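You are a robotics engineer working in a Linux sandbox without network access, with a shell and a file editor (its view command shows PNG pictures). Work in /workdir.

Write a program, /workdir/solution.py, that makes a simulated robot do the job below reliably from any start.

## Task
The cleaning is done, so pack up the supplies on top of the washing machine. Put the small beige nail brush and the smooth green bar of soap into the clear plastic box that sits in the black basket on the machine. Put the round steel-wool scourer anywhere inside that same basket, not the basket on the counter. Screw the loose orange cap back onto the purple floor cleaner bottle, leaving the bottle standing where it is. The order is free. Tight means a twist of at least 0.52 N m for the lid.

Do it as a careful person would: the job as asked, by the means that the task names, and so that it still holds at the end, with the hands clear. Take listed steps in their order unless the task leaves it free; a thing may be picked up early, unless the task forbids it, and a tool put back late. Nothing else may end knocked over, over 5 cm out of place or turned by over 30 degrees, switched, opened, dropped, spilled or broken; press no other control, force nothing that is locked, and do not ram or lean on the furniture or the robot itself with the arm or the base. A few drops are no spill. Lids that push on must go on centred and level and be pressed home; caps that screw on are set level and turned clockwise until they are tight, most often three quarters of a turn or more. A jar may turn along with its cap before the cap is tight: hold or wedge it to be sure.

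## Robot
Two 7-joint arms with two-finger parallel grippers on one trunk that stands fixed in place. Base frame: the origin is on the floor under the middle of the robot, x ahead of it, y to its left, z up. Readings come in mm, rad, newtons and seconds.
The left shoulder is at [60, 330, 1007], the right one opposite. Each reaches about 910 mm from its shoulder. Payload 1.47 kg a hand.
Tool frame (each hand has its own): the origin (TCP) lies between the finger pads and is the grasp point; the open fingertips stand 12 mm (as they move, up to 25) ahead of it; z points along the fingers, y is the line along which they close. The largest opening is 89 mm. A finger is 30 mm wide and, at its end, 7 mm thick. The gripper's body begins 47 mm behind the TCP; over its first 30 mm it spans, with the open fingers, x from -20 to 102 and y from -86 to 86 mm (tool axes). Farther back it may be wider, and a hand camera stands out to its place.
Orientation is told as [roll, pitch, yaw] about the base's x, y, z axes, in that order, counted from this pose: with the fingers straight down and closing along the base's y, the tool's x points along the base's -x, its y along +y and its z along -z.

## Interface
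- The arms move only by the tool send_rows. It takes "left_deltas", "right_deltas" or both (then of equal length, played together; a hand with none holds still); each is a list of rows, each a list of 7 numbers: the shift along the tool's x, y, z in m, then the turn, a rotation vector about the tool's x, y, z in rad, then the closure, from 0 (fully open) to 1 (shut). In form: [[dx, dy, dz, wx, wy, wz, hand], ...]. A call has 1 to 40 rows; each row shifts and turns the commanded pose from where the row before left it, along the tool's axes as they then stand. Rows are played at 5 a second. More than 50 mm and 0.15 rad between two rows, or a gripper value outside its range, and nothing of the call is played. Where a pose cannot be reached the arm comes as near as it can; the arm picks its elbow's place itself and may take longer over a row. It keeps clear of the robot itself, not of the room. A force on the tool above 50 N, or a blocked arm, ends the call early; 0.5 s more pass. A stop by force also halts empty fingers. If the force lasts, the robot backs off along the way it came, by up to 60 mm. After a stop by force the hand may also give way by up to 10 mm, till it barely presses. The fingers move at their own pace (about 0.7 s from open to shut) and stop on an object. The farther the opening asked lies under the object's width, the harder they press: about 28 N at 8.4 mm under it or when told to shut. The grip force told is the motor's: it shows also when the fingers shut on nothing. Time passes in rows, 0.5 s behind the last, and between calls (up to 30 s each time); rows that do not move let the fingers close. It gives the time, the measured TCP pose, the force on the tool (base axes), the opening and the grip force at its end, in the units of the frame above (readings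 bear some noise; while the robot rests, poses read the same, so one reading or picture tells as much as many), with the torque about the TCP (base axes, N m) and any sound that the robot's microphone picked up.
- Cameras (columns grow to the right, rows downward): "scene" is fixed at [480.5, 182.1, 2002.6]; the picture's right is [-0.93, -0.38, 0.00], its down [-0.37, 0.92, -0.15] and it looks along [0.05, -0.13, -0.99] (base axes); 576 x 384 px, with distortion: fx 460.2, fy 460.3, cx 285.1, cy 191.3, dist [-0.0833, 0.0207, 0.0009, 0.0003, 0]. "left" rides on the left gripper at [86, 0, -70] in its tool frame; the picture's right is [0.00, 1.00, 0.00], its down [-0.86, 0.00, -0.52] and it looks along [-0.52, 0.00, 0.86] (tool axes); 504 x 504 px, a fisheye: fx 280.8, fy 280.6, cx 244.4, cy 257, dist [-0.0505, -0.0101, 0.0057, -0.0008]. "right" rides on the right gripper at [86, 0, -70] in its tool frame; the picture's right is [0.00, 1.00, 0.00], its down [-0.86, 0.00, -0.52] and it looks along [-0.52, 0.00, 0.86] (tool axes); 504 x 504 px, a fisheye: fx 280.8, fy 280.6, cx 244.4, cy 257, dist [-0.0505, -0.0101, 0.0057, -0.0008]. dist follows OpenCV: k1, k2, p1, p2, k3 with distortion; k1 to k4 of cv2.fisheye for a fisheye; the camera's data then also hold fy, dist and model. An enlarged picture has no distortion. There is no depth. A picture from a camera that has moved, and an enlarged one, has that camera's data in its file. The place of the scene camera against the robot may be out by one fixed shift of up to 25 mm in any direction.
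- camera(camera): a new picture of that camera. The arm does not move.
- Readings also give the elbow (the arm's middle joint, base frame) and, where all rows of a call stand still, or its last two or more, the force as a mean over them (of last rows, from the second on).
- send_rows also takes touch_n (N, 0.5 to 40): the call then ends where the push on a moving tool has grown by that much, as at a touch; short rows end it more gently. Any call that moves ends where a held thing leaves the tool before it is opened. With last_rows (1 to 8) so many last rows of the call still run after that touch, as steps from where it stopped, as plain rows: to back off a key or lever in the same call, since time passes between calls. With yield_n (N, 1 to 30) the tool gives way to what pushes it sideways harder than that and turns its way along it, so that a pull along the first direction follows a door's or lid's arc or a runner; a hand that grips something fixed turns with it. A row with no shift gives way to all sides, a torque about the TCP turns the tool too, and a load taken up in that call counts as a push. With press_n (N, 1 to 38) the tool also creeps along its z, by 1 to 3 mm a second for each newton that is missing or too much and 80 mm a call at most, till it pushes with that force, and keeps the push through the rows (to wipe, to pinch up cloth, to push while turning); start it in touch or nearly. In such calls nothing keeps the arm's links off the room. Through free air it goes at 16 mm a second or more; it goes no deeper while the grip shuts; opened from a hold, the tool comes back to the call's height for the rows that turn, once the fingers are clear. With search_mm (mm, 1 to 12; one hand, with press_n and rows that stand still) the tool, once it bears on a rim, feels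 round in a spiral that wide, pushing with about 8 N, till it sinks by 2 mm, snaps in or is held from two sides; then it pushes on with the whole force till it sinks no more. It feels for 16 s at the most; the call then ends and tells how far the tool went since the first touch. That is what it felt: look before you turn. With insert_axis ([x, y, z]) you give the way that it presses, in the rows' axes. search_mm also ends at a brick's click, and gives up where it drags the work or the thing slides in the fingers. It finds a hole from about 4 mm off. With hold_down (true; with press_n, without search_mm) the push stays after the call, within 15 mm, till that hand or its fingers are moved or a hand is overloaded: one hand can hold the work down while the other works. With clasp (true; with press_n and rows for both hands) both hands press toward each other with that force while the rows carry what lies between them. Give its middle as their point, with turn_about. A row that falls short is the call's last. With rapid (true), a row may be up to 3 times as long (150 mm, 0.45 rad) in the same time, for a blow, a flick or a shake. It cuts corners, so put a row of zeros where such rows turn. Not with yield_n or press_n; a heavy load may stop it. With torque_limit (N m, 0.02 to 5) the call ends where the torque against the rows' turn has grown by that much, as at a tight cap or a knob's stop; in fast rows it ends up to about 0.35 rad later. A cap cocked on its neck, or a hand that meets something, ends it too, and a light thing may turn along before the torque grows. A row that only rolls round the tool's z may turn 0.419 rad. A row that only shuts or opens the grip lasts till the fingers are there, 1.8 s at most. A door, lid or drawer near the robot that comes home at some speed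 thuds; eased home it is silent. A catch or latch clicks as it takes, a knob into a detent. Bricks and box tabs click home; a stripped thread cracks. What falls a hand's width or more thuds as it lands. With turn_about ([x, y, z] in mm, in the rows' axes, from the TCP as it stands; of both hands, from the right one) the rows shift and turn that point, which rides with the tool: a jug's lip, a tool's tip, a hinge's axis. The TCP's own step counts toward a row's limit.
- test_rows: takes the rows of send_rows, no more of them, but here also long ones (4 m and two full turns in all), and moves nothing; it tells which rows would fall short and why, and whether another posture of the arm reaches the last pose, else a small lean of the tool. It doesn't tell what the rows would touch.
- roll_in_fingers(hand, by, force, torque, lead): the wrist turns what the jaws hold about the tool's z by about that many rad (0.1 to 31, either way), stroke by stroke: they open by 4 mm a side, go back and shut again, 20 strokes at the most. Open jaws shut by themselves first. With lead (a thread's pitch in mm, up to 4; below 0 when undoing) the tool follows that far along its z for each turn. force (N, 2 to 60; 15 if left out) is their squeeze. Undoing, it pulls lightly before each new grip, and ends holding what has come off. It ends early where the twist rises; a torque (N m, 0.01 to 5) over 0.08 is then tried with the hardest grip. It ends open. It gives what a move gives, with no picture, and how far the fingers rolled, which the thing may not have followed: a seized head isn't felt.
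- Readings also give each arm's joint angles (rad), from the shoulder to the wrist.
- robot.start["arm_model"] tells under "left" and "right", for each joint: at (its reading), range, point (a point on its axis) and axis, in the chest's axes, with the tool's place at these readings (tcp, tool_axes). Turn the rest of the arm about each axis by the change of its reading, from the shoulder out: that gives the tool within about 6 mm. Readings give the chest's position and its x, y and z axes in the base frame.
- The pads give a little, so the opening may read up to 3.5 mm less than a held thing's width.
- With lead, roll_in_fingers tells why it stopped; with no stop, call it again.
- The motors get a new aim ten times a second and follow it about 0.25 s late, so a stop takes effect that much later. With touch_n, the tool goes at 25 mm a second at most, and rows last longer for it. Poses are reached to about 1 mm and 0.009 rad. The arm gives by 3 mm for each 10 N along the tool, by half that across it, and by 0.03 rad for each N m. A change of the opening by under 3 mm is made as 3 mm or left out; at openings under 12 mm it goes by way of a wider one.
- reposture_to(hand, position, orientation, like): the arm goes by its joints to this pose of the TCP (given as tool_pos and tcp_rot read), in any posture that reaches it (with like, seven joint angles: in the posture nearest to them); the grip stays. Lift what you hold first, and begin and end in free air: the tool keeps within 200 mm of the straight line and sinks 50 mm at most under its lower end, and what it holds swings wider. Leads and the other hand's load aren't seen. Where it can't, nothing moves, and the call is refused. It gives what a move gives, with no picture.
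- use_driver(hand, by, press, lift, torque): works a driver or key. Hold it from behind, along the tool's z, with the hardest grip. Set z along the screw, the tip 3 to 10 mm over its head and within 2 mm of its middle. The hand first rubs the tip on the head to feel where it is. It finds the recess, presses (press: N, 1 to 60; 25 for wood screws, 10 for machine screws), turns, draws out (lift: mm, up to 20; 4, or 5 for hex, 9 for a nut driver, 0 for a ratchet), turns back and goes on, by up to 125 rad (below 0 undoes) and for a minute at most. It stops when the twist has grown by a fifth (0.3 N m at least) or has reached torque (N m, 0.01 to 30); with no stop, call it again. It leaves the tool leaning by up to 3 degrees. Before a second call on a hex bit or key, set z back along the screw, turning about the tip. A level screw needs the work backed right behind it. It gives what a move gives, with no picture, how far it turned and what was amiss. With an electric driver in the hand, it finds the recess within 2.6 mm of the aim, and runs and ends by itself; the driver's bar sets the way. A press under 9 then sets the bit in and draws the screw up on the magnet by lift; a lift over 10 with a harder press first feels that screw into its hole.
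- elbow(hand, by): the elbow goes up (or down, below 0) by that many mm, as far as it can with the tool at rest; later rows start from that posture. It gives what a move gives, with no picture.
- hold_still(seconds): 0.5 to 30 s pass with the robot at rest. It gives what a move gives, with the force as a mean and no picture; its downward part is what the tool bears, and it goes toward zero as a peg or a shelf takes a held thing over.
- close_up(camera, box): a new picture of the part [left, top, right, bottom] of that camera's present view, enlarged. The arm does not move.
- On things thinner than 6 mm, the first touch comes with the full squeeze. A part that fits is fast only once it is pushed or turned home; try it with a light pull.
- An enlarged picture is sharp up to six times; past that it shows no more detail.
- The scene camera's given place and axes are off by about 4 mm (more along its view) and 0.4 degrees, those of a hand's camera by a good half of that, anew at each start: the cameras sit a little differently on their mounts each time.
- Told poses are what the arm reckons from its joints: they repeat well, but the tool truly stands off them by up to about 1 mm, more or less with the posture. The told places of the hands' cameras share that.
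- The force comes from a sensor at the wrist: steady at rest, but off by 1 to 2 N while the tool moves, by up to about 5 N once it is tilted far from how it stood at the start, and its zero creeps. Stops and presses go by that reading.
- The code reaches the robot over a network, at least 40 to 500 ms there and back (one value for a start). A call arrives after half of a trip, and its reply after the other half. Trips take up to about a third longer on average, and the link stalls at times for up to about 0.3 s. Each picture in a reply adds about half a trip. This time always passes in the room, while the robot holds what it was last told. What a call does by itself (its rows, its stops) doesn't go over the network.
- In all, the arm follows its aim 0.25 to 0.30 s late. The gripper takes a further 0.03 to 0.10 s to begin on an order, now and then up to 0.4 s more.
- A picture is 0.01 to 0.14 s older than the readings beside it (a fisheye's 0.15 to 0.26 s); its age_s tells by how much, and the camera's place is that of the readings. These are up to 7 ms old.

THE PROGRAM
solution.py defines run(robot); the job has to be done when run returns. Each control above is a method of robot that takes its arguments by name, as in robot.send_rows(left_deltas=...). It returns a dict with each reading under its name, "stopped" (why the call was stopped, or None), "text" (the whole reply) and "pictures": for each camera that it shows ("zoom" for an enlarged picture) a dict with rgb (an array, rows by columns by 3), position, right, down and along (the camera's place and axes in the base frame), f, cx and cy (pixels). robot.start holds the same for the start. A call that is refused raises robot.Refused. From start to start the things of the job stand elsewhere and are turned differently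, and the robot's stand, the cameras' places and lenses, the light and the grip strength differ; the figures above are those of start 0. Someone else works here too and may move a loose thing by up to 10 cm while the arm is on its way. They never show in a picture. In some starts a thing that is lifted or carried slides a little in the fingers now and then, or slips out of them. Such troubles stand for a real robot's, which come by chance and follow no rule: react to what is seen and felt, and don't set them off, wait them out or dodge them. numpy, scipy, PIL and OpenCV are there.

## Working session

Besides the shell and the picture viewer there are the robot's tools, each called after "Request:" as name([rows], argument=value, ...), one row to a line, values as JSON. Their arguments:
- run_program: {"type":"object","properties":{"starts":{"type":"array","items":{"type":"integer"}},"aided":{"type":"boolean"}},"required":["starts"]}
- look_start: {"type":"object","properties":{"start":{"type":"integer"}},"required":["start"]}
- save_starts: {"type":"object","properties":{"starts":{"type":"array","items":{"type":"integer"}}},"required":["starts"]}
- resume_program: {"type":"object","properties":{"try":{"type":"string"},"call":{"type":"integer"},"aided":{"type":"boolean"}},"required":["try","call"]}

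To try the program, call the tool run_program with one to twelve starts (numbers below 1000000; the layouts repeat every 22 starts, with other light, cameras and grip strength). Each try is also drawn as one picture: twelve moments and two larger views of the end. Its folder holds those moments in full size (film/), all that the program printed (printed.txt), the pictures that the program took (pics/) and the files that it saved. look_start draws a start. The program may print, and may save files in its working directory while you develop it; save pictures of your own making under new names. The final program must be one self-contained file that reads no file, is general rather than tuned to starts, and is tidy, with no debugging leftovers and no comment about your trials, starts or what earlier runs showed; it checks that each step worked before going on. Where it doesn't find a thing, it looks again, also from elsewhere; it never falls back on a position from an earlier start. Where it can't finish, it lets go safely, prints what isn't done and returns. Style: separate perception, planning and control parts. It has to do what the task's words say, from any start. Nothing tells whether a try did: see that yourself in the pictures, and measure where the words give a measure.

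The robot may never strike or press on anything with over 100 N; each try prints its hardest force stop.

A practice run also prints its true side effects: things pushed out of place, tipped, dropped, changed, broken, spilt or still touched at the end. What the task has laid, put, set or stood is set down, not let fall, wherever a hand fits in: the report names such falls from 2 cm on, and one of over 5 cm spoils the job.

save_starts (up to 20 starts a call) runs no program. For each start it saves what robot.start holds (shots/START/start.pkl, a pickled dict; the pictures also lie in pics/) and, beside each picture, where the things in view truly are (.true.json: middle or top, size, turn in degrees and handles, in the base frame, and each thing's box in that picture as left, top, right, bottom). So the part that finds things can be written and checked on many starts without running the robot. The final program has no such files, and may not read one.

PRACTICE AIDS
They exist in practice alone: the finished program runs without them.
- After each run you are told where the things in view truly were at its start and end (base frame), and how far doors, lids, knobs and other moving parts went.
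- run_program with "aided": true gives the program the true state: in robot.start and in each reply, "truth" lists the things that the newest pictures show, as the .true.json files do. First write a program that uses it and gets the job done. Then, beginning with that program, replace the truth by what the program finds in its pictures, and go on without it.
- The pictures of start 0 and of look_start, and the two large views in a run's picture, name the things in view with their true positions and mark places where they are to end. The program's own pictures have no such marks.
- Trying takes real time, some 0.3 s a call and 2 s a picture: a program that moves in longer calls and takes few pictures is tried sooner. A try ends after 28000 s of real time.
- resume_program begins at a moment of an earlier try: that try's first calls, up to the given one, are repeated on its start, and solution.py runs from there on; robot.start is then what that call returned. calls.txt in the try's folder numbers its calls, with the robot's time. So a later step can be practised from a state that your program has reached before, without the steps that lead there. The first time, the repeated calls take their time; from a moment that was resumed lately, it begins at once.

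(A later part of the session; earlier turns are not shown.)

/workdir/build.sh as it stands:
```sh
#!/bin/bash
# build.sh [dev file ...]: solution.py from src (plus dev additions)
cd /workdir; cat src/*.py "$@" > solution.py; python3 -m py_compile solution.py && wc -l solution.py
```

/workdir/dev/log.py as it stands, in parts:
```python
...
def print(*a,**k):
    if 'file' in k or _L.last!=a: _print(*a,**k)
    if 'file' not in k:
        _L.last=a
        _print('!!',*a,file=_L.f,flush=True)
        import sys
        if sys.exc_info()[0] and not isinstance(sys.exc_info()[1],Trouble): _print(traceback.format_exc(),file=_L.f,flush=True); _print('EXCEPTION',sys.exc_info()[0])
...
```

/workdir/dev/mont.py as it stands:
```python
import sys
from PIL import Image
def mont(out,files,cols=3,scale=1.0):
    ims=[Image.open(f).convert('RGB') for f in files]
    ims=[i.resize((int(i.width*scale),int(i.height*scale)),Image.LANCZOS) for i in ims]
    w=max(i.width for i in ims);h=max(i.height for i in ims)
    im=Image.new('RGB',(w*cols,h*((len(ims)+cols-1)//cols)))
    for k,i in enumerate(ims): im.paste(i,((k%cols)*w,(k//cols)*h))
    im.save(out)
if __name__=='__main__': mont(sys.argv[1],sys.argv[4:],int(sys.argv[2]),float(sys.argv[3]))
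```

```bash
cd /workdir; cat src/e4_bottle.py; grep -n "def fit_bottle" -A14 src/d2_find.py; python3 dev/mont.py /tmp/m.png 3 1 runs/038_start1023/pics/{067_left,068_zoom,074_right,075_zoom,077_left,078_right}.png; python3 -c "
from PIL import Image; print(Image.open('/tmp/m.png').size)"
```

```text
# ======================================================================================
# Planning: one hand holds the bottle while the other screws the cap on
# ======================================================================================

SIDE_WRISTS = ((0.0, 1.4), (0.0, -0.6), (1.5, 1.0), (-1.5, 1.0), (2.6, 0.8), (-2.6, 0.8))
HOLD_OPENING, SCREWING_OPENING = 84.0, 58.0
HOLD_SHORTFALLS = np.arange(12.0, 33, 4)    # how far short of the bottle's middle the pads may press
CAP_HOVER, CAP_SINK = 38.0, 17.0    # the cap's edge over the neck while the hand looks, and under it once it is seated
SCREWING_Z = NECK_Z + 12            # height of the TCP
STROKE = 1.8                        # how far the wrist rolls for each new grip on the cap


def plan_bottle_holds(space):
    """Ways to take the bottle by its flat sides, best first."""
    bottle, arm = space.world.bottle, space.arm
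    side, skew, dip, camera_up, height = np.array(list(itertools.product(
        (0, np.pi), np.radians((0, 11, -11)), np.radians((0, 15, 30, 45)), (0, 1), (110, 135, 155)))).T
    axes = np.where(camera_up[:, None, None] > 0, tool_axes(bottle.yaw + side + skew + np.pi, np.pi / 2 - dip),
                    tool_axes(bottle.yaw + side + skew, dip - np.pi / 2))
    balls = hand_balls(HOLD_OPENING)
    positions = bottle.point(0, 0, TOP_Z + height) - HOLD_SHORTFALLS[:, None, None] * unit(axes[..., 2] * (1, 1, 0))
    free = (space.hand_gap(positions, axes, balls, ["bottle"]) > 8) & (space.hand_gap(positions, axes, balls) > 5)
    deepest, fits = free.argmax(0), np.flatnonzero(free.any(0))
    position = positions[deepest, np.arange(len(deepest))]
    index, q = arm.postures(position[fits], axes[fits], (0.0, -0.6, 0.6), SIDE_WRISTS)
    first = np.unique(np.round(q * 8), axis=0, return_index=True)[1]
    first = first[space.arm_gap(q[first], balls) > 0] if len(q) else first
    index, q = fits[index[first]], q[first]
    cost = 0.6 * dip[index] + 4 * np.abs(skew[index]) + 0.3 * np.abs(q[:, 2]) + 0.01 * np.abs(height[index] - 130)
    cost += (HOLD_SHORTFALLS[deepest[index]] / 22) ** 2
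    reaches = []
    for back, up in ((80, 0), (55, 60), (20, 125)):
        if not len(q):
            break
        position_in, axes_in = position[index], axes[index]
        path, good = arm.trace(q, [(position_in - back * axes_in[..., 2] + up * Z, axes_in)], step=30.0)
        tools = arm.tool(path)
        gap = np.minimum(space.hand_gap(*tools, balls, ["bottle"]).min(1) - 8, space.arm_gap(path[:, ::-2], balls).min(1))
        good &= (gap > 0) & (space.hand_gap(*tools, balls).min(1) > 1)
        total = cost + crowding(gap) + 0.003 * up + 0.15 / (np.abs(path[..., 5]).min(1) + 0.05)
        reaches += [Reach(path[k, -1], [(position_in[k], axes_in[k])], q[k], total[k], HOLD_OPENING) for k in np.flatnonzero(good)]
        index, q, cost = index[~good], q[~good], cost[~good]
    return sorted(reaches, key=lambda reach: reach.cost)


def plan_screwings(space, grip):
    """Ways to hold the cap over the bottle's neck, each with the balls that the arm sweeps to seat it and screw it on."""
    arm, bottle = space.arm, space.world.bottle
    yaws = np.arange(12) * np.pi / 6
    position, axes = grip.tool_poses(bottle.point(0, 0, NECK_Z + CAP_HOVER), turn(Z, yaws))
    index, q = arm.postures(position, axes, (0.0, -0.5, 0.5, -1.0, 1.0))
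    keep = np.abs(q[:, 6]) + STROKE / 2 + 0.2 < arm.limits[6, 1]
    index, q = index[keep], q[keep]
    if not len(q):
        return []
    seated = position[index] - (CAP_HOVER + CAP_SINK) * Z
    path, good = arm.trace(q, [(seated, axes[index]), (bottle.point(0, 0, SCREWING_Z), tool_axes(yaws[index]))], step=40.0)
    halves, free = zip(*(arm.trace(path[:, -1], [(bottle.point(0, 0, SCREWING_Z), tool_axes(yaws[index] + way * STROKE / 2))])
                         for way in (-1, 1)))
    balls, screwings = hand_balls(SCREWING_OPENING), []
    for k in np.flatnonzero(good & np.all(free, 0)):
        strokes = np.vstack([half[k, ::-2] for half in halves])
        swept = np.vstack([path[k, ::2], strokes])
        gap = min(space.arm_gap(swept, balls).min(), space.hand_gap(*arm.tool(swept), balls, ["bottle"]).min() - 8)
        if gap > 0:
            cover = np.vstack([arm.cover(p, balls) for p in (q[k], path[k, 2], halves[0][k, -1], halves[1][k, -1])]
                              + [arm.cover(p, balls)[len(ARM_BALLS):] for p in strokes])
            cost = crowding(gap) + 0.3 * abs(q[k, 2]) + 0.05 * abs(q[k, 6])
            screwings.append((Reach(q[k], [], path[k, -1], cost, SCREWING_OPENING), cover))
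    return screwings


def plan_capping(world, grip, screwing_arm, holding_arm):
    """Pairs of ways for the screwing and the holding arm that keep clear of each other, best first."""
    holds = plan_bottle_holds(Space(world, holding_arm))[:250]
    if not holds:
        return []
    balls = hand_balls(HOLD_OPENING)
    covers = np.array([np.vstack([holding_arm.cover(q, balls) for q in (hold.entry, hold.final)]) for hold in holds])
    hold_costs, pairs = np.array([hold.cost for hold in holds]), []
    for screwing, cover in plan_screwings(Space(world, screwing_arm), grip):
        gap = ball_gap(covers[..., :3], covers[0, :, 3], cover[:, :3], cover[:, 3]) - ARM_MARGIN
        cost = screwing.cost + hold_costs + crowding(gap)
        pairs += [(cost[k], screwing, holds[k]) for k in np.flatnonzero(gap > 0)]
    return sorted(pairs, key=lambda pair: pair[0])


def plan_cap_grip(world, screwing_arm, holding_arm):
    """The most upright grip with which one arm takes the cap easily and can then screw it on, or None."""
    options = []
    for pitch in PITCHES:
        grip = Grip.planned("cap", pitch)
        options += [(pick.cost + 2 * abs(pitch), grip) for pick in plan_picks(Space(world, screwing_arm), grip)[:1]]
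    options.sort(key=lambda option: option[0])
    return next((grip for _, grip in options[:3] if plan_capping(world, grip, screwing_arm, holding_arm)), None)
267:def fit_bottle(views, guess, yaws=(0.0,), reaches=(12, 6, 4)):
268-    """Where the bottle stands, near a guess: (share, place)."""
269-    sights = [(view, likeness(view, "bottle")) for view in views]
270-
271-    def model(p):
272-        points = bottle_skin(Place(*p[:3]))
273-        return points + np.outer(points[:, 2] - TOP_Z - 130, (p[3], p[4], 0))
274-
275-    spread = (25, 25, 0.6, 0.015, 0.015)
276-    fits = [fit_contour(sights, model, (guess.x, guess.y, guess.yaw + yaw, 0, 0), spread, reaches) for yaw in yaws]
277-    values, share = max(fits, key=lambda fit: fit[1])
278-    return share, Place(*values[:3])
279-
280-
281-def locate_bottle(views, near, reach):
(1512, 1008)
```

View /tmp/m.png

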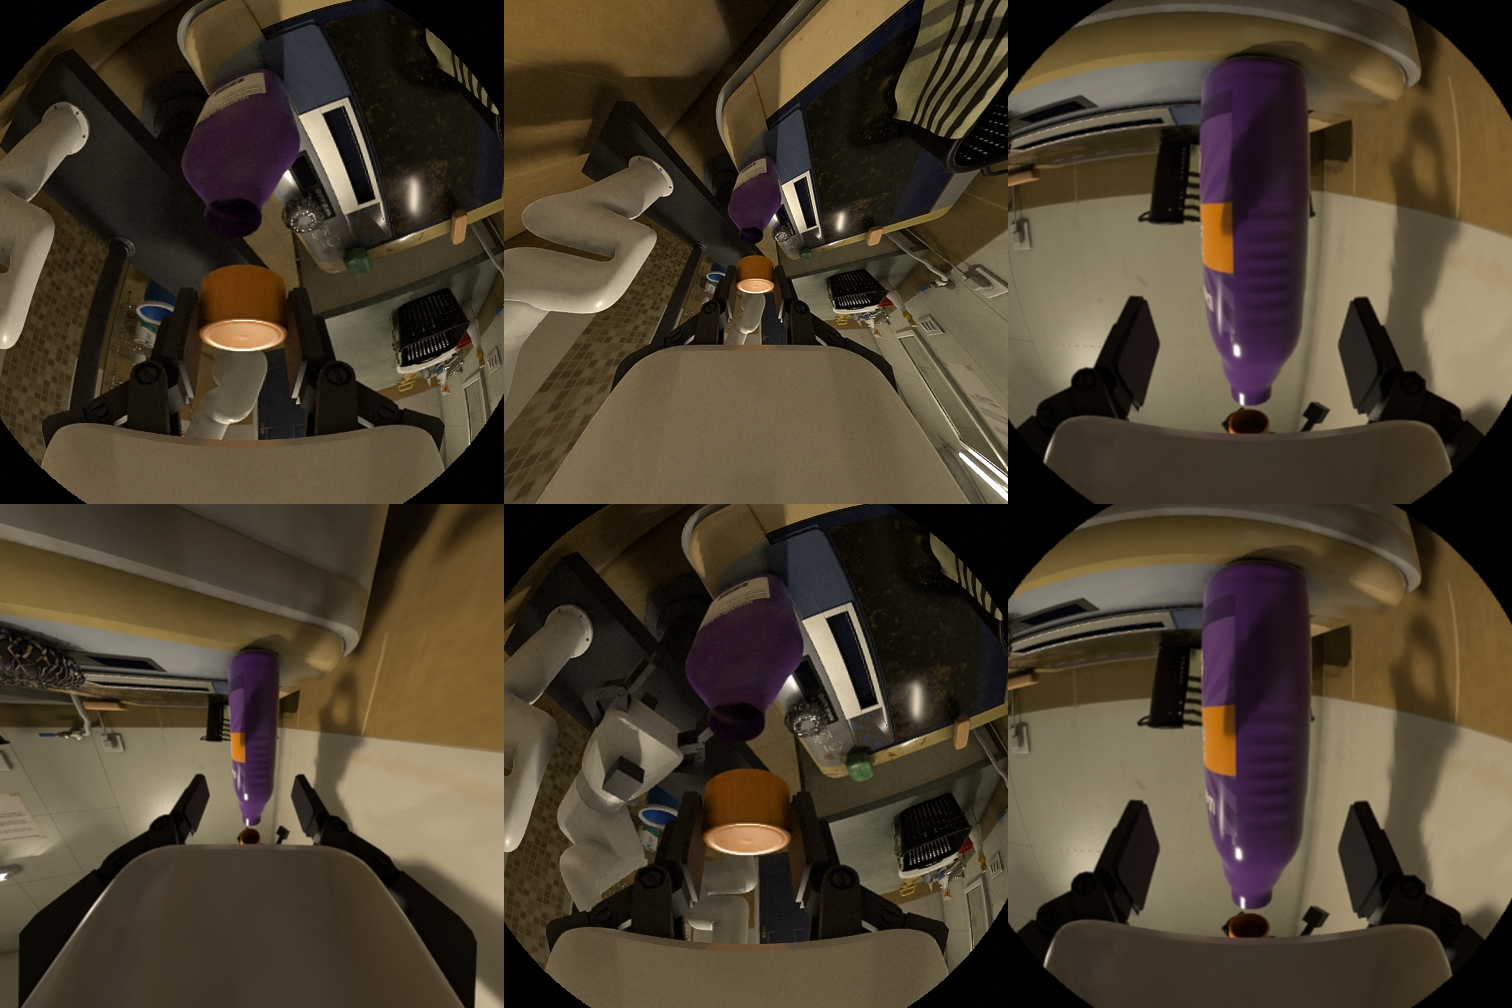

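```bash
cd /workdir; ./build.sh; cmp solution.py keep/v039.py && echo same; grep -c "_L\.\|pickle" solution.py
```

```text
2349 solution.py
same
0
```

Request:
run_program(starts=[1024,1025,1026,1027,1028,1029,1030,1031,1032,1033,1034,1035])

```text
start 1024: the program ran to its end; ended at 291 s after 194 calls; force stops 0; side effects: none; picture: runs/041_start1024/film.png
truly, at the start (base frame, mm): nail brush middle [740.0, -160.0, 867.0], turned 90.0 degrees; clear box top [759.0, 187.0, 858.0], turned 18.0 degrees; bar of soap middle [489.0, -161.0, 867.0], turned 92.0 degrees; steel scourer middle [452.0, 13.0, 867.0], turned 109.0 degrees; spare basket middle [765.0, 164.0, 923.0], turned 18.0 degrees; cleaner bottle middle [444.0, 209.0, 975.0], turned -3.0 degrees; lid middle [450.0, 110.0, 862.0], turned 0.0 degrees; washer start button middle [457.0, -87.0, 850.0], slid to -0.0 (shut 0.0, open 2.0); washer power button middle [438.0, -52.0, 850.0], slid to -0.0 (shut 0.0, open 2.0)
truly, at the end (base frame, mm): nail brush middle [724.0, 173.0, 875.0], turned -29.0 degrees; clear box top [759.0, 187.0, 858.0], turned 18.0 degrees; bar of soap middle [800.0, 194.0, 873.0], turned 138.0 degrees; steel scourer middle [785.0, 193.0, 904.0], turned -97.0 degrees; spare basket middle [765.0, 164.0, 923.0], turned 18.0 degrees; cleaner bottle middle [444.0, 210.0, 974.0], turned -2.0 degrees; lid middle [444.0, 210.0, 1090.0], turned 161.0 degrees; first louvre pane middle [225.0, 638.0, 1424.0], turned to 0.0 degrees (shut 0.0, open 55.0); second louvre pane middle [225.0, 638.0, 1492.0], turned to 0.0 degrees (shut 0.0, open 55.0)
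truly, parts that move: washer start button slides from 0 (shut) to 2 (open) mm: -0 at the start, -0 to -0 on the way, -0 at the end; washer power button slides from 0 (shut) to 2 (open) mm: -0 at the start, -0 to -0 on the way, -0 at the end; washing machine lid turns from 0 (shut) to 98 (open) degrees: -0 at the start, -0 to -0 on the way, -0 at the end; washer water valve turns from 0 (shut) to 90 (open) degrees: -0 at the start, -0 to -0 on the way, -0 at the end; first louvre pane turns from 0 (shut) to 55 (open) degrees: 0 at the start, 0 to 0 on the way, 0 at the end; second louvre pane turns from 0 (shut) to 55 (open) degrees: 0 at the start, 0 to 0 on the way, 0 at the end
The cap is screwed on with 0.77 N m.
All is packed, and the cap is tight.

start 1025: the program ran to its end; ended at 338 s after 182 calls; force stops 0; side effects: none; picture: runs/041_start1025/film.png
truly, at the start (base frame, mm): nail brush middle [690.0, -210.0, 867.0], turned 90.0 degrees; clear box top [739.0, 241.0, 858.0], turned 108.0 degrees; bar of soap middle [439.0, -211.0, 867.0], turned 92.0 degrees; steel scourer middle [410.0, -33.0, 867.0], turned 0.0 degrees; spare basket middle [762.0, 247.0, 923.0], turned 108.0 degrees; cleaner bottle middle [394.0, 190.0, 975.0], turned 0.0 degrees; washer power button middle [388.0, -102.0, 850.0], slid to -0.0 (shut 0.0, open 2.0); washer start button middle [407.0, -137.0, 850.0], slid to -0.0 (shut 0.0, open 2.0); lid middle [400.0, 60.0, 862.0], turned 0.0 degrees
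truly, at the end (base frame, mm): nail brush middle [749.0, 203.0, 875.0], turned 168.0 degrees; bar of soap middle [732.0, 281.0, 873.0], turned -132.0 degrees; steel scourer middle [735.0, 258.0, 903.0], turned -146.0 degrees; spare basket middle [762.0, 247.0, 923.0], turned 108.0 degrees; cleaner bottle middle [395.0, 190.0, 974.0], turned 3.0 degrees; lid middle [395.0, 190.0, 1090.0], turned -109.0 degrees
truly, parts that move: washer power button slides from 0 (shut) to 2 (open) mm: -0 at the start, -0 to -0 on the way, -0 at the end; washer start button slides from 0 (shut) to 2 (open) mm: -0 at the start, -0 to -0 on the way, -0 at the end; washing machine lid turns from 0 (shut) to 98 (open) degrees: -0 at the start, -0 to -0 on the way, -0 at the end; washer water valve turns from 0 (shut) to 90 (open) degrees: -0 at the start, -0 to -0 on the way, -0 at the end
The cap is screwed on with 0.82 N m.
All is packed, and the cap is tight.

start 1026: the program ran to its end; ended at 269 s after 159 calls; force stops 0; side effects: none; picture: runs/041_start1026/film.png
truly, at the start (base frame, mm): nail brush middle [690.0, -210.0, 867.0], turned 90.0 degrees; clear box top [615.0, 129.0, 858.0], turned 86.0 degrees; bar of soap middle [439.0, -212.0, 867.0], turned 92.0 degrees; steel scourer middle [401.0, -54.0, 867.0], turned -119.0 degrees; spare basket middle [639.0, 125.0, 923.0], turned 86.0 degrees; cleaner bottle middle [394.0, 190.0, 975.0], turned 0.0 degrees; washer power button middle [388.0, -102.0, 850.0], slid to -0.0 (shut 0.0, open 2.0); washer start button middle [407.0, -137.0, 850.0], slid to -0.0 (shut 0.0, open 2.0); lid middle [400.0, 60.0, 862.0], turned 0.0 degrees
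truly, at the end (base frame, mm): nail brush middle [622.0, 163.0, 875.0], turned -138.0 degrees; bar of soap middle [613.0, 91.0, 873.0], turned -3.0 degrees; steel scourer middle [614.0, 109.0, 908.0], turned -32.0 degrees; spare basket middle [639.0, 125.0, 923.0], turned 86.0 degrees; cleaner bottle middle [394.0, 187.0, 974.0], turned 6.0 degrees; lid middle [394.0, 187.0, 1090.0], turned 162.0 degrees
truly, parts that move: washer power button slides from 0 (shut) to 2 (open) mm: -0 at the start, -0 to -0 on the way, -0 at the end; washer start button slides from 0 (shut) to 2 (open) mm: -0 at the start, -0 to -0 on the way, -0 at the end; washing machine lid turns from 0 (shut) to 98 (open) degrees: -0 at the start, -0 to -0 on the way, -0 at the end; first louvre pane turns from 0 (shut) to 55 (open) degrees: 0 at the start, 0 to 0 on the way, 0 at the end; washer water valve turns from 0 (shut) to 90 (open) degrees: -0 at the start, -0 to -0 on the way, -0 at the end
The cap is screwed on with 0.78 N m.
All is packed, and the cap is tight.

start 1027: the program ran to its end; ended at 283 s after 157 calls; force stops 0; side effects: none; picture: runs/041_start1027/film.png
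truly, at the start (base frame, mm): nail brush middle [690.0, -210.0, 867.0], turned 90.0 degrees; clear box top [695.0, 133.0, 858.0], turned 63.0 degrees; bar of soap middle [439.0, -211.0, 868.0], turned 92.0 degrees; steel scourer middle [412.0, -87.0, 869.0], turned 8.0 degrees; spare basket middle [716.0, 121.0, 923.0], turned 63.0 degrees; cleaner bottle middle [411.0, 195.0, 974.0], turned -79.0 degrees; lid middle [400.0, 60.0, 862.0], turned 0.0 degrees
truly, at the end (base frame, mm): nail brush middle [680.0, 103.0, 875.0], turned -162.0 degrees; clear box top [696.0, 133.0, 858.0], turned 63.0 degrees; bar of soap middle [719.0, 165.0, 873.0], turned -177.0 degrees; steel scourer middle [708.0, 153.0, 907.0], turned 71.0 degrees; spare basket middle [716.0, 121.0, 923.0], turned 63.0 degrees; cleaner bottle middle [410.0, 195.0, 974.0], turned -79.0 degrees; lid middle [410.0, 195.0, 1090.0], turned 175.0 degrees
truly, parts that move: washer power button slides from 0 (shut) to 2 (open) mm: -0 at the start, -0 to -0 on the way, -0 at the end; washer start button slides from 0 (shut) to 2 (open) mm: -0 at the start, -0 to -0 on the way, -0 at the end; washing machine lid turns from 0 (shut) to 98 (open) degrees: -0 at the start, -0 to -0 on the way, -0 at the end; first louvre pane turns from 0 (shut) to 55 (open) degrees: 0 at the start, 0 to 0 on the way, 0 at the end; second louvre pane turns from 0 (shut) to 55 (open) degrees: 0 at the start, 0 to 0 on the way, 0 at the end; louvre lever turns from 0 (shut) to 55 (open) degrees: 0 at the start, 0 to 0 on the way, 0 at the end
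The cap is screwed on with 0.77 N m.
All is packed, and the cap is tight.

start 1028: the program ran to its end; ended at 378 s after 242 calls; force stops 0; side effects: none; picture: runs/041_start1028/film.png
truly, at the start (base frame, mm): nail brush middle [740.0, -210.0, 867.0], turned 90.0 degrees; clear box top [760.0, 127.0, 858.0], turned -47.0 degrees; bar of soap middle [489.0, -212.0, 867.0], turned 92.0 degrees; steel scourer middle [450.0, -72.0, 869.0], turned -81.0 degrees; spare basket middle [741.0, 112.0, 923.0], turned -47.0 degrees; cleaner bottle middle [444.0, 190.0, 975.0], turned 0.0 degrees; lid middle [450.0, 60.0, 862.0], turned 0.0 degrees; spare checked cloth middle [646.0, 37.0, 933.0], its own corners [[571.0, 109.0, 861.0], [709.0, -36.0, 859.0], [728.0, -22.0, 894.0], [594.0, 130.0, 895.0]], 17% lying open; washer power button middle [438.0, -102.0, 850.0], slid to -0.0 (shut 0.0, open 2.0); washer start button middle [457.0, -137.0, 850.0], slid to -0.0 (shut 0.0, open 2.0)
truly, at the end (base frame, mm): nail brush middle [789.0, 99.0, 875.0], turned -177.0 degrees; bar of soap middle [734.0, 155.0, 873.0], turned -138.0 degrees; steel scourer middle [744.0, 144.0, 904.0], turned 106.0 degrees; spare basket middle [741.0, 112.0, 923.0], turned -47.0 degrees; cleaner bottle middle [444.0, 189.0, 974.0], turned 4.0 degrees; lid middle [444.0, 189.0, 1090.0], turned 162.0 degrees; first louvre pane middle [225.0, 588.0, 1424.0], turned to 0.0 degrees (shut 0.0, open 55.0); laundry soap block middle [372.0, 631.0, 1382.0], turned 3.0 degrees; second louvre pane middle [225.0, 588.0, 1492.0], turned to 0.0 degrees (shut 0.0, open 55.0); louvre lever middle [216.0, 587.0, 1559.0], turned to 0.0 degrees (shut 0.0, open 55.0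)
truly, parts that move: washer power button slides from 0 (shut) to 2 (open) mm: -0 at the start, -0 to -0 on the way, -0 at the end; washer start button slides from 0 (shut) to 2 (open) mm: -0 at the start, -0 to -0 on the way, -0 at the end; washing machine lid turns from 0 (shut) to 98 (open) degrees: -0 at the start, -0 to -0 on the way, -0 at the end; first louvre pane turns from 0 (shut) to 55 (open) degrees: 0 at the start, 0 to 0 on the way, 0 at the end; second louvre pane turns from 0 (shut) to 55 (open) degrees: 0 at the start, 0 to 0 on the way, 0 at the end; louvre lever turns from 0 (shut) to 55 (open) degrees: 0 at the start, 0 to 0 on the way, 0 at the end
The cap is screwed on with 0.80 N m.
Trouble: stopped in row 10 (left hand): the held thing left the tool; the commanded pose is now the measured one
Trouble: stopped in row 5 (right hand): the held thing left the tool; the commanded pose is now the measured one
All is packed, and the cap is tight.

start 1029: the program ran to its end; ended at 294 s after 166 calls; force stops 0; side effects: none; picture: runs/041_start1029/film.png
truly, at the start (base frame, mm): nail brush middle [740.0, -210.0, 867.0], turned 90.0 degrees; clear box top [759.0, 124.0, 858.0], turned -26.0 degrees; bar of soap middle [489.0, -211.0, 868.0], turned 92.0 degrees; steel scourer middle [452.0, -70.0, 869.0], turned 171.0 degrees; spare basket middle [746.0, 103.0, 923.0], turned -26.0 degrees; cleaner bottle middle [451.0, 159.0, 974.0], turned 120.0 degrees; lid middle [450.0, 60.0, 862.0], turned 0.0 degrees
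truly, at the end (base frame, mm): nail brush middle [732.0, 139.0, 875.0], turned -129.0 degrees; clear box top [759.0, 124.0, 858.0], turned -26.0 degrees; bar of soap middle [801.0, 103.0, 873.0], turned -144.0 degrees; steel scourer middle [786.0, 113.0, 903.0], turned 172.0 degrees; spare basket middle [746.0, 103.0, 923.0], turned -26.0 degrees; cleaner bottle middle [450.0, 160.0, 974.0], turned 112.0 degrees; lid middle [450.0, 160.0, 1090.0], turned -131.0 degrees; first louvre pane middle [225.0, 588.0, 1424.0], turned to 0.0 degrees (shut 0.0, open 55.0)
truly, parts that move: washer power button slides from 0 (shut) to 2 (open) mm: -0 at the start, -0 to -0 on the way, -0 at the end; washer start button slides from 0 (shut) to 2 (open) mm: -0 at the start, -0 to -0 on the way, -0 at the end; washing machine lid turns from 0 (shut) to 98 (open) degrees: -0 at the start, -0 to -0 on the way, -0 at the end; first louvre pane turns from 0 (shut) to 55 (open) degrees: 0 at the start, 0 to 0 on the way, 0 at the end; second louvre pane turns from 0 (shut) to 55 (open) degrees: 0 at the start, 0 to 0 on the way, 0 at the end; louvre lever turns from 0 (shut) to 55 (open) degrees: 0 at the start, 0 to 0 on the way, 0 at the end; fourth louvre pane turns from 0 (shut) to 55 (open) degrees: 0 at the start, 0 to 0 on the way, 0 at the end; washer water valve turns from 0 (shut) to 90 (open) degrees: -0 at the start, -0 to -0 on the way, -0 at the end
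The cap is screwed on with 0.79 N m.
All is packed, and the cap is tight.

start 1030: the program ran to its end; ended at 353 s after 179 calls; force stops 0; side effects: none; picture: runs/041_start1030/film.png
truly, at the start (base frame, mm): nail brush middle [790.0, -160.0, 867.0], turned 90.0 degrees; clear box top [790.0, 186.0, 858.0], turned 47.0 degrees; bar of soap middle [539.0, -161.0, 868.0], turned 92.0 degrees; steel scourer middle [504.0, -11.0, 867.0], turned 104.0 degrees; spare basket middle [806.0, 168.0, 923.0], turned 47.0 degrees; cleaner bottle middle [512.0, 271.0, 974.0], turned -94.0 degrees; washer power button middle [488.0, -52.0, 850.0], slid to -0.0 (shut 0.0, open 2.0); washer start button middle [507.0, -87.0, 850.0], slid to -0.0 (shut 0.0, open 2.0); lid middle [500.0, 110.0, 862.0], turned 0.0 degrees
truly, at the end (base frame, mm): nail brush middle [771.0, 155.0, 875.0], turned 177.0 degrees; clear box top [790.0, 186.0, 858.0], turned 47.0 degrees; bar of soap middle [821.0, 215.0, 873.0], turned 167.0 degrees; steel scourer middle [808.0, 202.0, 903.0], turned 3.0 degrees; spare basket middle [806.0, 168.0, 923.0], turned 47.0 degrees; cleaner bottle middle [513.0, 271.0, 974.0], turned -95.0 degrees; lid middle [513.0, 271.0, 1090.0], turned -126.0 degrees; first louvre pane middle [275.0, 638.0, 1424.0], turned to 0.0 degrees (shut 0.0, open 55.0); second louvre pane middle [275.0, 638.0, 1492.0], turned to 0.0 degrees (shut 0.0, open 55.0); laundry soap block middle [422.0, 681.0, 1382.0], turned 3.0 degrees
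truly, parts that move: washer power button slides from 0 (shut) to 2 (open) mm: -0 at the start, -0 to -0 on the way, -0 at the end; washer start button slides from 0 (shut) to 2 (open) mm: -0 at the start, -0 to -0 on the way, -0 at the end; washing machine lid turns from 0 (shut) to 98 (open) degrees: -0 at the start, -0 to -0 on the way, -0 at the end; first louvre pane turns from 0 (shut) to 55 (open) degrees: 0 at the start, 0 to 0 on the way, 0 at the end; second louvre pane turns from 0 (shut) to 55 (open) degrees: 0 at the start, 0 to 0 on the way, 0 at the end; louvre lever turns from 0 (shut) to 55 (open) degrees: 0 at the start, 0 to 0 on the way, 0 at the end
The cap is screwed on with 0.81 N m.
All is packed, and the cap is tight.

start 1031: the program ran to its end; ended at 292 s after 186 calls; force stops 0; side effects: none; picture: runs/041_start1031/film.png
truly, at the start (base frame, mm): nail brush middle [740.0, -210.0, 867.0], turned 90.0 degrees; clear box top [773.0, 97.0, 858.0], turned -10.0 degrees; bar of soap middle [489.0, -212.0, 867.0], turned 92.0 degrees; steel scourer middle [456.0, -50.0, 867.0], turned -140.0 degrees; spare basket middle [767.0, 74.0, 923.0], turned -10.0 degrees; cleaner bottle middle [444.0, 190.0, 975.0], turned 0.0 degrees; washer power button middle [438.0, -102.0, 850.0], slid to -0.0 (shut 0.0, open 2.0); washer start button middle [457.0, -137.0, 850.0], slid to -0.0 (shut 0.0, open 2.0); lid middle [450.0, 60.0, 862.0], turned 0.0 degrees
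truly, at the end (base frame, mm): nail brush middle [736.0, 103.0, 875.0], turned 125.0 degrees; clear box top [772.0, 97.0, 858.0], turned -10.0 degrees; bar of soap middle [812.0, 86.0, 873.0], turned 112.0 degrees; steel scourer middle [798.0, 95.0, 904.0], turned 80.0 degrees; spare basket middle [767.0, 74.0, 923.0], turned -10.0 degrees; cleaner bottle middle [444.0, 185.0, 975.0], turned 0.0 degrees; lid middle [440.0, 186.0, 1090.0], turned 145.0 degrees; first louvre pane middle [225.0, 588.0, 1424.0], turned to 0.0 degrees (shut 0.0, open 55.0); laundry soap block middle [372.0, 631.0, 1382.0], turned 3.0 degrees; second louvre pane middle [225.0, 588.0, 1492.0], turned to 0.0 degrees (shut 0.0, open 55.0); louvre lever middle [216.0, 587.0, 1559.0], turned to 0.0 degrees (shut 0.0, open 55.0); fourth louvre pane middle [225.0, 588.0, 1626.0], turned to 0.0 degrees (shut 0.0, open 55.0)
truly, parts that move: washer power button slides from 0 (shut) to 2 (open) mm: -0 at the start, -0 to -0 on the way, -0 at the end; washer start button slides from 0 (shut) to 2 (open) mm: -0 at the start, -0 to -0 on the way, -0 at the end; washing machine lid turns from 0 (shut) to 98 (open) degrees: -0 at the start, -0 to -0 on the way, -0 at the end; first louvre pane turns from 0 (shut) to 55 (open) degrees: 0 at the start, 0 to 0 on the way, 0 at the end; second louvre pane turns from 0 (shut) to 55 (open) degrees: 0 at the start, 0 to 0 on the way, 0 at the end; louvre lever turns from 0 (shut) to 55 (open) degrees: 0 at the start, 0 to 0 on the way, 0 at the end; fourth louvre pane turns from 0 (shut) to 55 (open) degrees: 0 at the start, 0 to 0 on the way, 0 at the end
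The cap is screwed on with 0.76 N m.
All is packed, and the cap is tight.

start 1032: the program ran to its end; ended at 318 s after 182 calls; force stops 0; side effects: none; picture: runs/041_start1032/film.png
truly, at the start (base frame, mm): nail brush middle [740.0, -210.0, 867.0], turned 90.0 degrees; clear box top [787.0, 125.0, 858.0], turned -59.0 degrees; bar of soap middle [489.0, -211.0, 868.0], turned 92.0 degrees; steel scourer middle [452.0, -51.0, 867.0], turned -96.0 degrees; spare basket middle [766.0, 115.0, 923.0], turned -59.0 degrees; cleaner bottle middle [443.0, 206.0, 974.0], turned 87.0 degrees
truly, at the end (base frame, mm): nail brush middle [806.0, 97.0, 875.0], turned 2.0 degrees; clear box top [787.0, 125.0, 858.0], turned -59.0 degrees; bar of soap middle [771.0, 160.0, 873.0], turned -135.0 degrees; steel scourer middle [780.0, 145.0, 903.0], turned 66.0 degrees; spare basket middle [766.0, 115.0, 923.0], turned -59.0 degrees; cleaner bottle middle [443.0, 205.0, 974.0], turned 87.0 degrees; lid middle [443.0, 205.0, 1090.0], turned 160.0 degrees; first louvre pane middle [225.0, 588.0, 1424.0], turned to 0.0 degrees (shut 0.0, open 55.0); second louvre pane middle [225.0, 588.0, 1492.0], turned to 0.0 degrees (shut 0.0, open 55.0)
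truly, parts that move: washer power button slides from 0 (shut) to 2 (open) mm: -0 at the start, -0 to -0 on the way, -0 at the end; washer start button slides from 0 (shut) to 2 (open) mm: -0 at the start, -0 to -0 on the way, -0 at the end; washing machine lid turns from 0 (shut) to 98 (open) degrees: -0 at the start, -0 to -0 on the way, -0 at the end; first louvre pane turns from 0 (shut) to 55 (open) degrees: 0 at the start, 0 to 0 on the way, 0 at the end; second louvre pane turns from 0 (shut) to 55 (open) degrees: 0 at the start, 0 to 0 on the way, 0 at the end; louvre lever turns from 0 (shut) to 55 (open) degrees: 0 at the start, 0 to 0 on the way, 0 at the end; fourth louvre pane turns from 0 (shut) to 55 (open) degrees: 0 at the start, 0 to 0 on the way, 0 at the end
The cap is screwed on with 0.80 N m.
All is packed, and the cap is tight.

start 1033: the program ran to its end; ended at 325 s after 158 calls; force stops 0; side effects: none; picture: runs/041_start1033/film.png
truly, at the start (base frame, mm): nail brush middle [445.0, -672.0, 867.0], turned 45.0 degrees; clear box top [693.0, -467.0, 858.0], turned 155.0 degrees; bar of soap middle [267.0, -495.0, 867.0], turned 47.0 degrees; steel scourer middle [366.0, -355.0, 867.0], turned 55.0 degrees; spare basket middle [705.0, -446.0, 923.0], turned 155.0 degrees; cleaner bottle middle [519.0, -180.0, 975.0], turned -45.0 degrees; washer start button middle [297.0, -420.0, 850.0], slid to -0.0 (shut 0.0, open 2.0); washer power button middle [308.0, -382.0, 850.0], slid to -0.0 (shut 0.0, open 2.0); lid middle [431.0, -276.0, 862.0], turned -45.0 degrees
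truly, at the end (base frame, mm): nail brush middle [726.0, -481.0, 875.0], turned 110.0 degrees; clear box top [693.0, -467.0, 858.0], turned 155.0 degrees; bar of soap middle [658.0, -451.0, 873.0], turned 65.0 degrees; steel scourer middle [670.0, -456.0, 905.0], turned -103.0 degrees; spare basket middle [705.0, -446.0, 923.0], turned 155.0 degrees; cleaner bottle middle [521.0, -179.0, 974.0], turned -46.0 degrees; old coir scourer middle [537.0, 289.0, 1364.0]; first louvre pane middle [646.0, 257.0, 1424.0], turned to 0.0 degrees (shut 0.0, open 55.0)
truly, parts that move: washer start button slides from 0 (shut) to 2 (open) mm: -0 at the start, -0 to -0 on the way, -0 at the end; washer power button slides from 0 (shut) to 2 (open) mm: -0 at the start, -0 to -0 on the way, -0 at the end; first louvre pane turns from 0 (shut) to 55 (open) degrees: 0 at the start, 0 to 0 on the way, 0 at the end; washing machine lid turns from 0 (shut) to 98 (open) degrees: -0 at the start, -0 to -0 on the way, -0 at the end; washer water valve turns from 0 (shut) to 90 (open) degrees: -0 at the start, -0 to -0 on the way, -0 at the end
The cap is screwed on with 0.80 N m.
All is packed, and the cap is tight.

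start 1034: the program ran to its end; ended at 271 s after 157 calls; force stops 0; side effects: none; picture: runs/041_start1034/film.png
truly, at the start (base frame, mm): nail brush middle [690.0, -160.0, 867.0], turned 90.0 degrees; clear box top [668.0, 173.0, 858.0], turned 167.0 degrees; bar of soap middle [439.0, -161.0, 868.0], turned 92.0 degrees; steel scourer middle [397.0, -1.0, 867.0], turned 67.0 degrees; spare basket middle [676.0, 195.0, 923.0], turned 167.0 degrees; cleaner bottle middle [400.0, 200.0, 974.0], turned -89.0 degrees; washer power button middle [388.0, -52.0, 850.0], slid to -0.0 (shut 0.0, open 2.0); washer start button middle [407.0, -87.0, 850.0], slid to -0.0 (shut 0.0, open 2.0)
truly, at the end (base frame, mm): nail brush middle [709.0, 162.0, 875.0], turned 105.0 degrees; bar of soap middle [632.0, 181.0, 873.0], turned 78.0 degrees; steel scourer middle [653.0, 180.0, 902.0], turned -122.0 degrees; spare basket middle [676.0, 195.0, 923.0], turned 167.0 degrees; cleaner bottle middle [399.0, 201.0, 974.0], turned -89.0 degrees; lid middle [399.0, 201.0, 1090.0], turned 129.0 degrees
truly, parts that move: washer power button slides from 0 (shut) to 2 (open) mm: -0 at the start, -0 to -0 on the way, -0 at the end; washer start button slides from 0 (shut) to 2 (open) mm: -0 at the start, -0 to -0 on the way, -0 at the end; washing machine lid turns from 0 (shut) to 98 (open) degrees: -0 at the start, -0 to -0 on the way, -0 at the end; first louvre pane turns from 0 (shut) to 55 (open) degrees: 0 at the start, 0 to 0 on the way, 0 at the end
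The cap is screwed on with 0.77 N m.
All is packed, and the cap is tight.

start 1035: the program ran to its end; ended at 263 s after 152 calls; force stops 0; side effects: none; picture: runs/041_start1035/film.png
truly, at the start (base frame, mm): nail brush middle [690.0, -210.0, 867.0], turned 90.0 degrees; clear box top [713.0, 96.0, 858.0], turned -143.0 degrees; bar of soap middle [439.0, -212.0, 867.0], turned 92.0 degrees; steel scourer middle [388.0, -30.0, 867.0], turned 33.0 degrees; spare basket middle [700.0, 116.0, 923.0], turned -143.0 degrees; cleaner bottle middle [394.0, 190.0, 975.0], turned 0.0 degrees; lid middle [400.0, 60.0, 862.0], turned 0.0 degrees; washer power button middle [388.0, -102.0, 850.0], slid to -0.0 (shut 0.0, open 2.0); washer start button middle [407.0, -137.0, 850.0], slid to -0.0 (shut 0.0, open 2.0); spare checked cloth middle [635.0, 220.0, 933.0], its own corners [[716.0, 286.0, 861.0], [556.0, 165.0, 859.0], [568.0, 145.0, 894.0], [734.0, 261.0, 895.0]], 17% lying open
truly, at the end (base frame, mm): nail brush middle [739.0, 117.0, 875.0], turned 156.0 degrees; bar of soap middle [683.0, 74.0, 873.0], turned 128.0 degrees; steel scourer middle [695.0, 84.0, 903.0], turned -170.0 degrees; spare basket middle [700.0, 116.0, 923.0], turned -143.0 degrees; cleaner bottle middle [395.0, 188.0, 974.0], turned 5.0 degrees; lid middle [395.0, 188.0, 1090.0], turned -152.0 degrees; first louvre pane middle [175.0, 588.0, 1424.0], turned to 0.0 degrees (shut 0.0, open 55.0)
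truly, parts that move: washer power button slides from 0 (shut) to 2 (open) mm: -0 at the start, -0 to -0 on the way, -0 at the end; washer start button slides from 0 (shut) to 2 (open) mm: -0 at the start, -0 to -0 on the way, -0 at the end; washing machine lid turns from 0 (shut) to 98 (open) degrees: -0 at the start, -0 to -0 on the way, -0 at the end; first louvre pane turns from 0 (shut) to 55 (open) degrees: 0 at the start, 0 to 0 on the way, 0 at the end; second louvre pane turns from 0 (shut) to 55 (open) degrees: 0 at the start, 0 to 0 on the way, 0 at the end
The cap is screwed on with 0.83 N m.
All is packed, and the cap is tight.
```

```bash
cd /workdir; cmp solution.py keep/v039.py && echo same; grep -n "open(\|pickle\|truth\|import " solution.py; grep -n -i "#.*\(start [0-9]\|trial\|run \|debug\|todo\)" solution.py | head; ls runs/041_start1033/film | tail -4
```

```text
same
6:import itertools
7:from contextlib import suppress
8:from dataclasses import dataclass, field, replace
10:import cv2
11:import numpy as np
12:from scipy import ndimage
13:from scipy.spatial.transform import Rotation
08_197s.png
09_236s.png
10_270s.png
11_325s.png
```

View /workdir/runs/041_start1033/film.png

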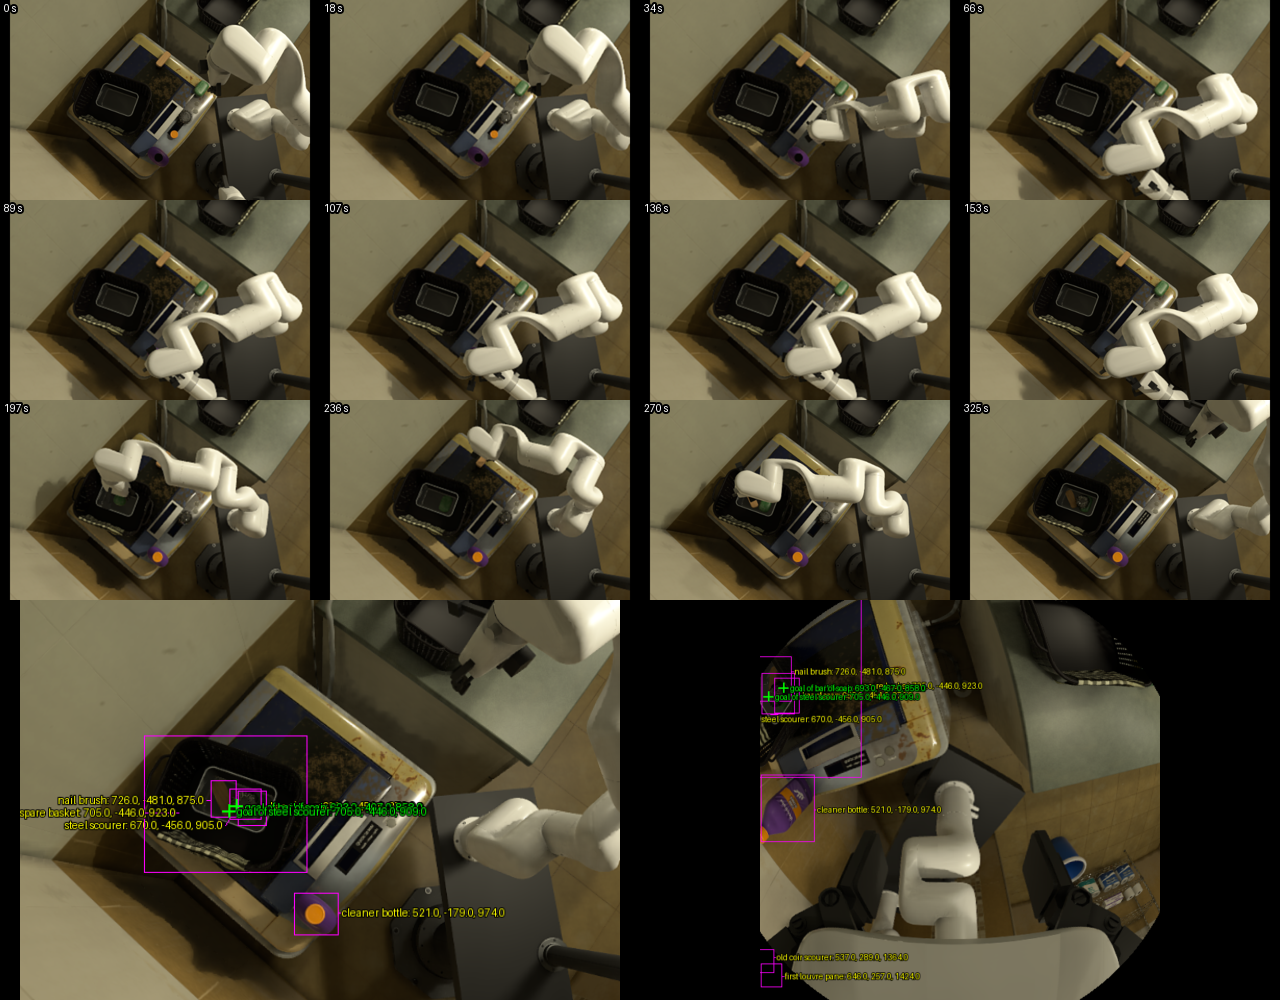

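View /workdir/runs/041_start1028/film.png

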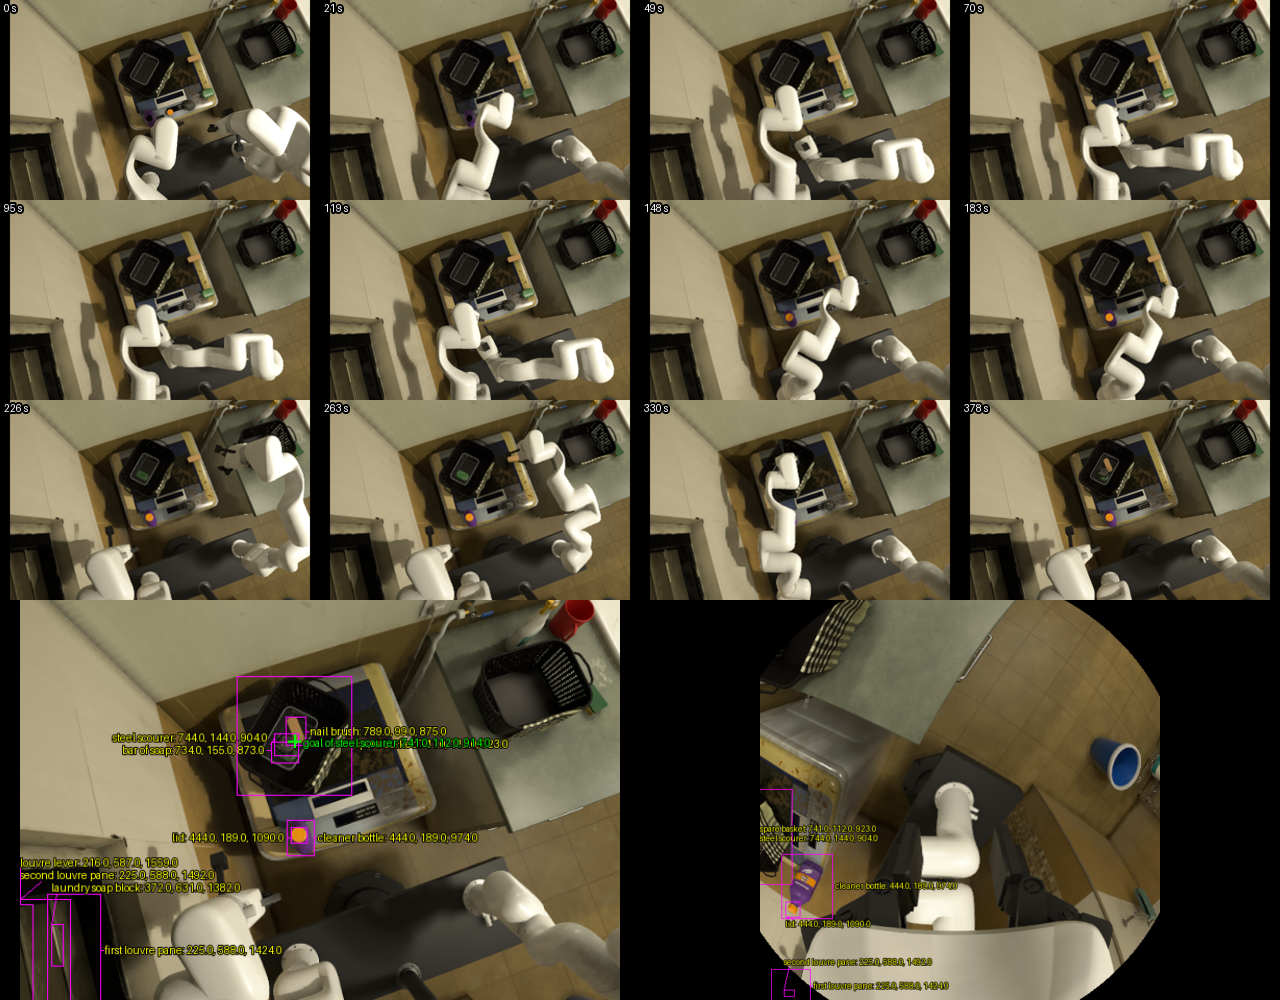

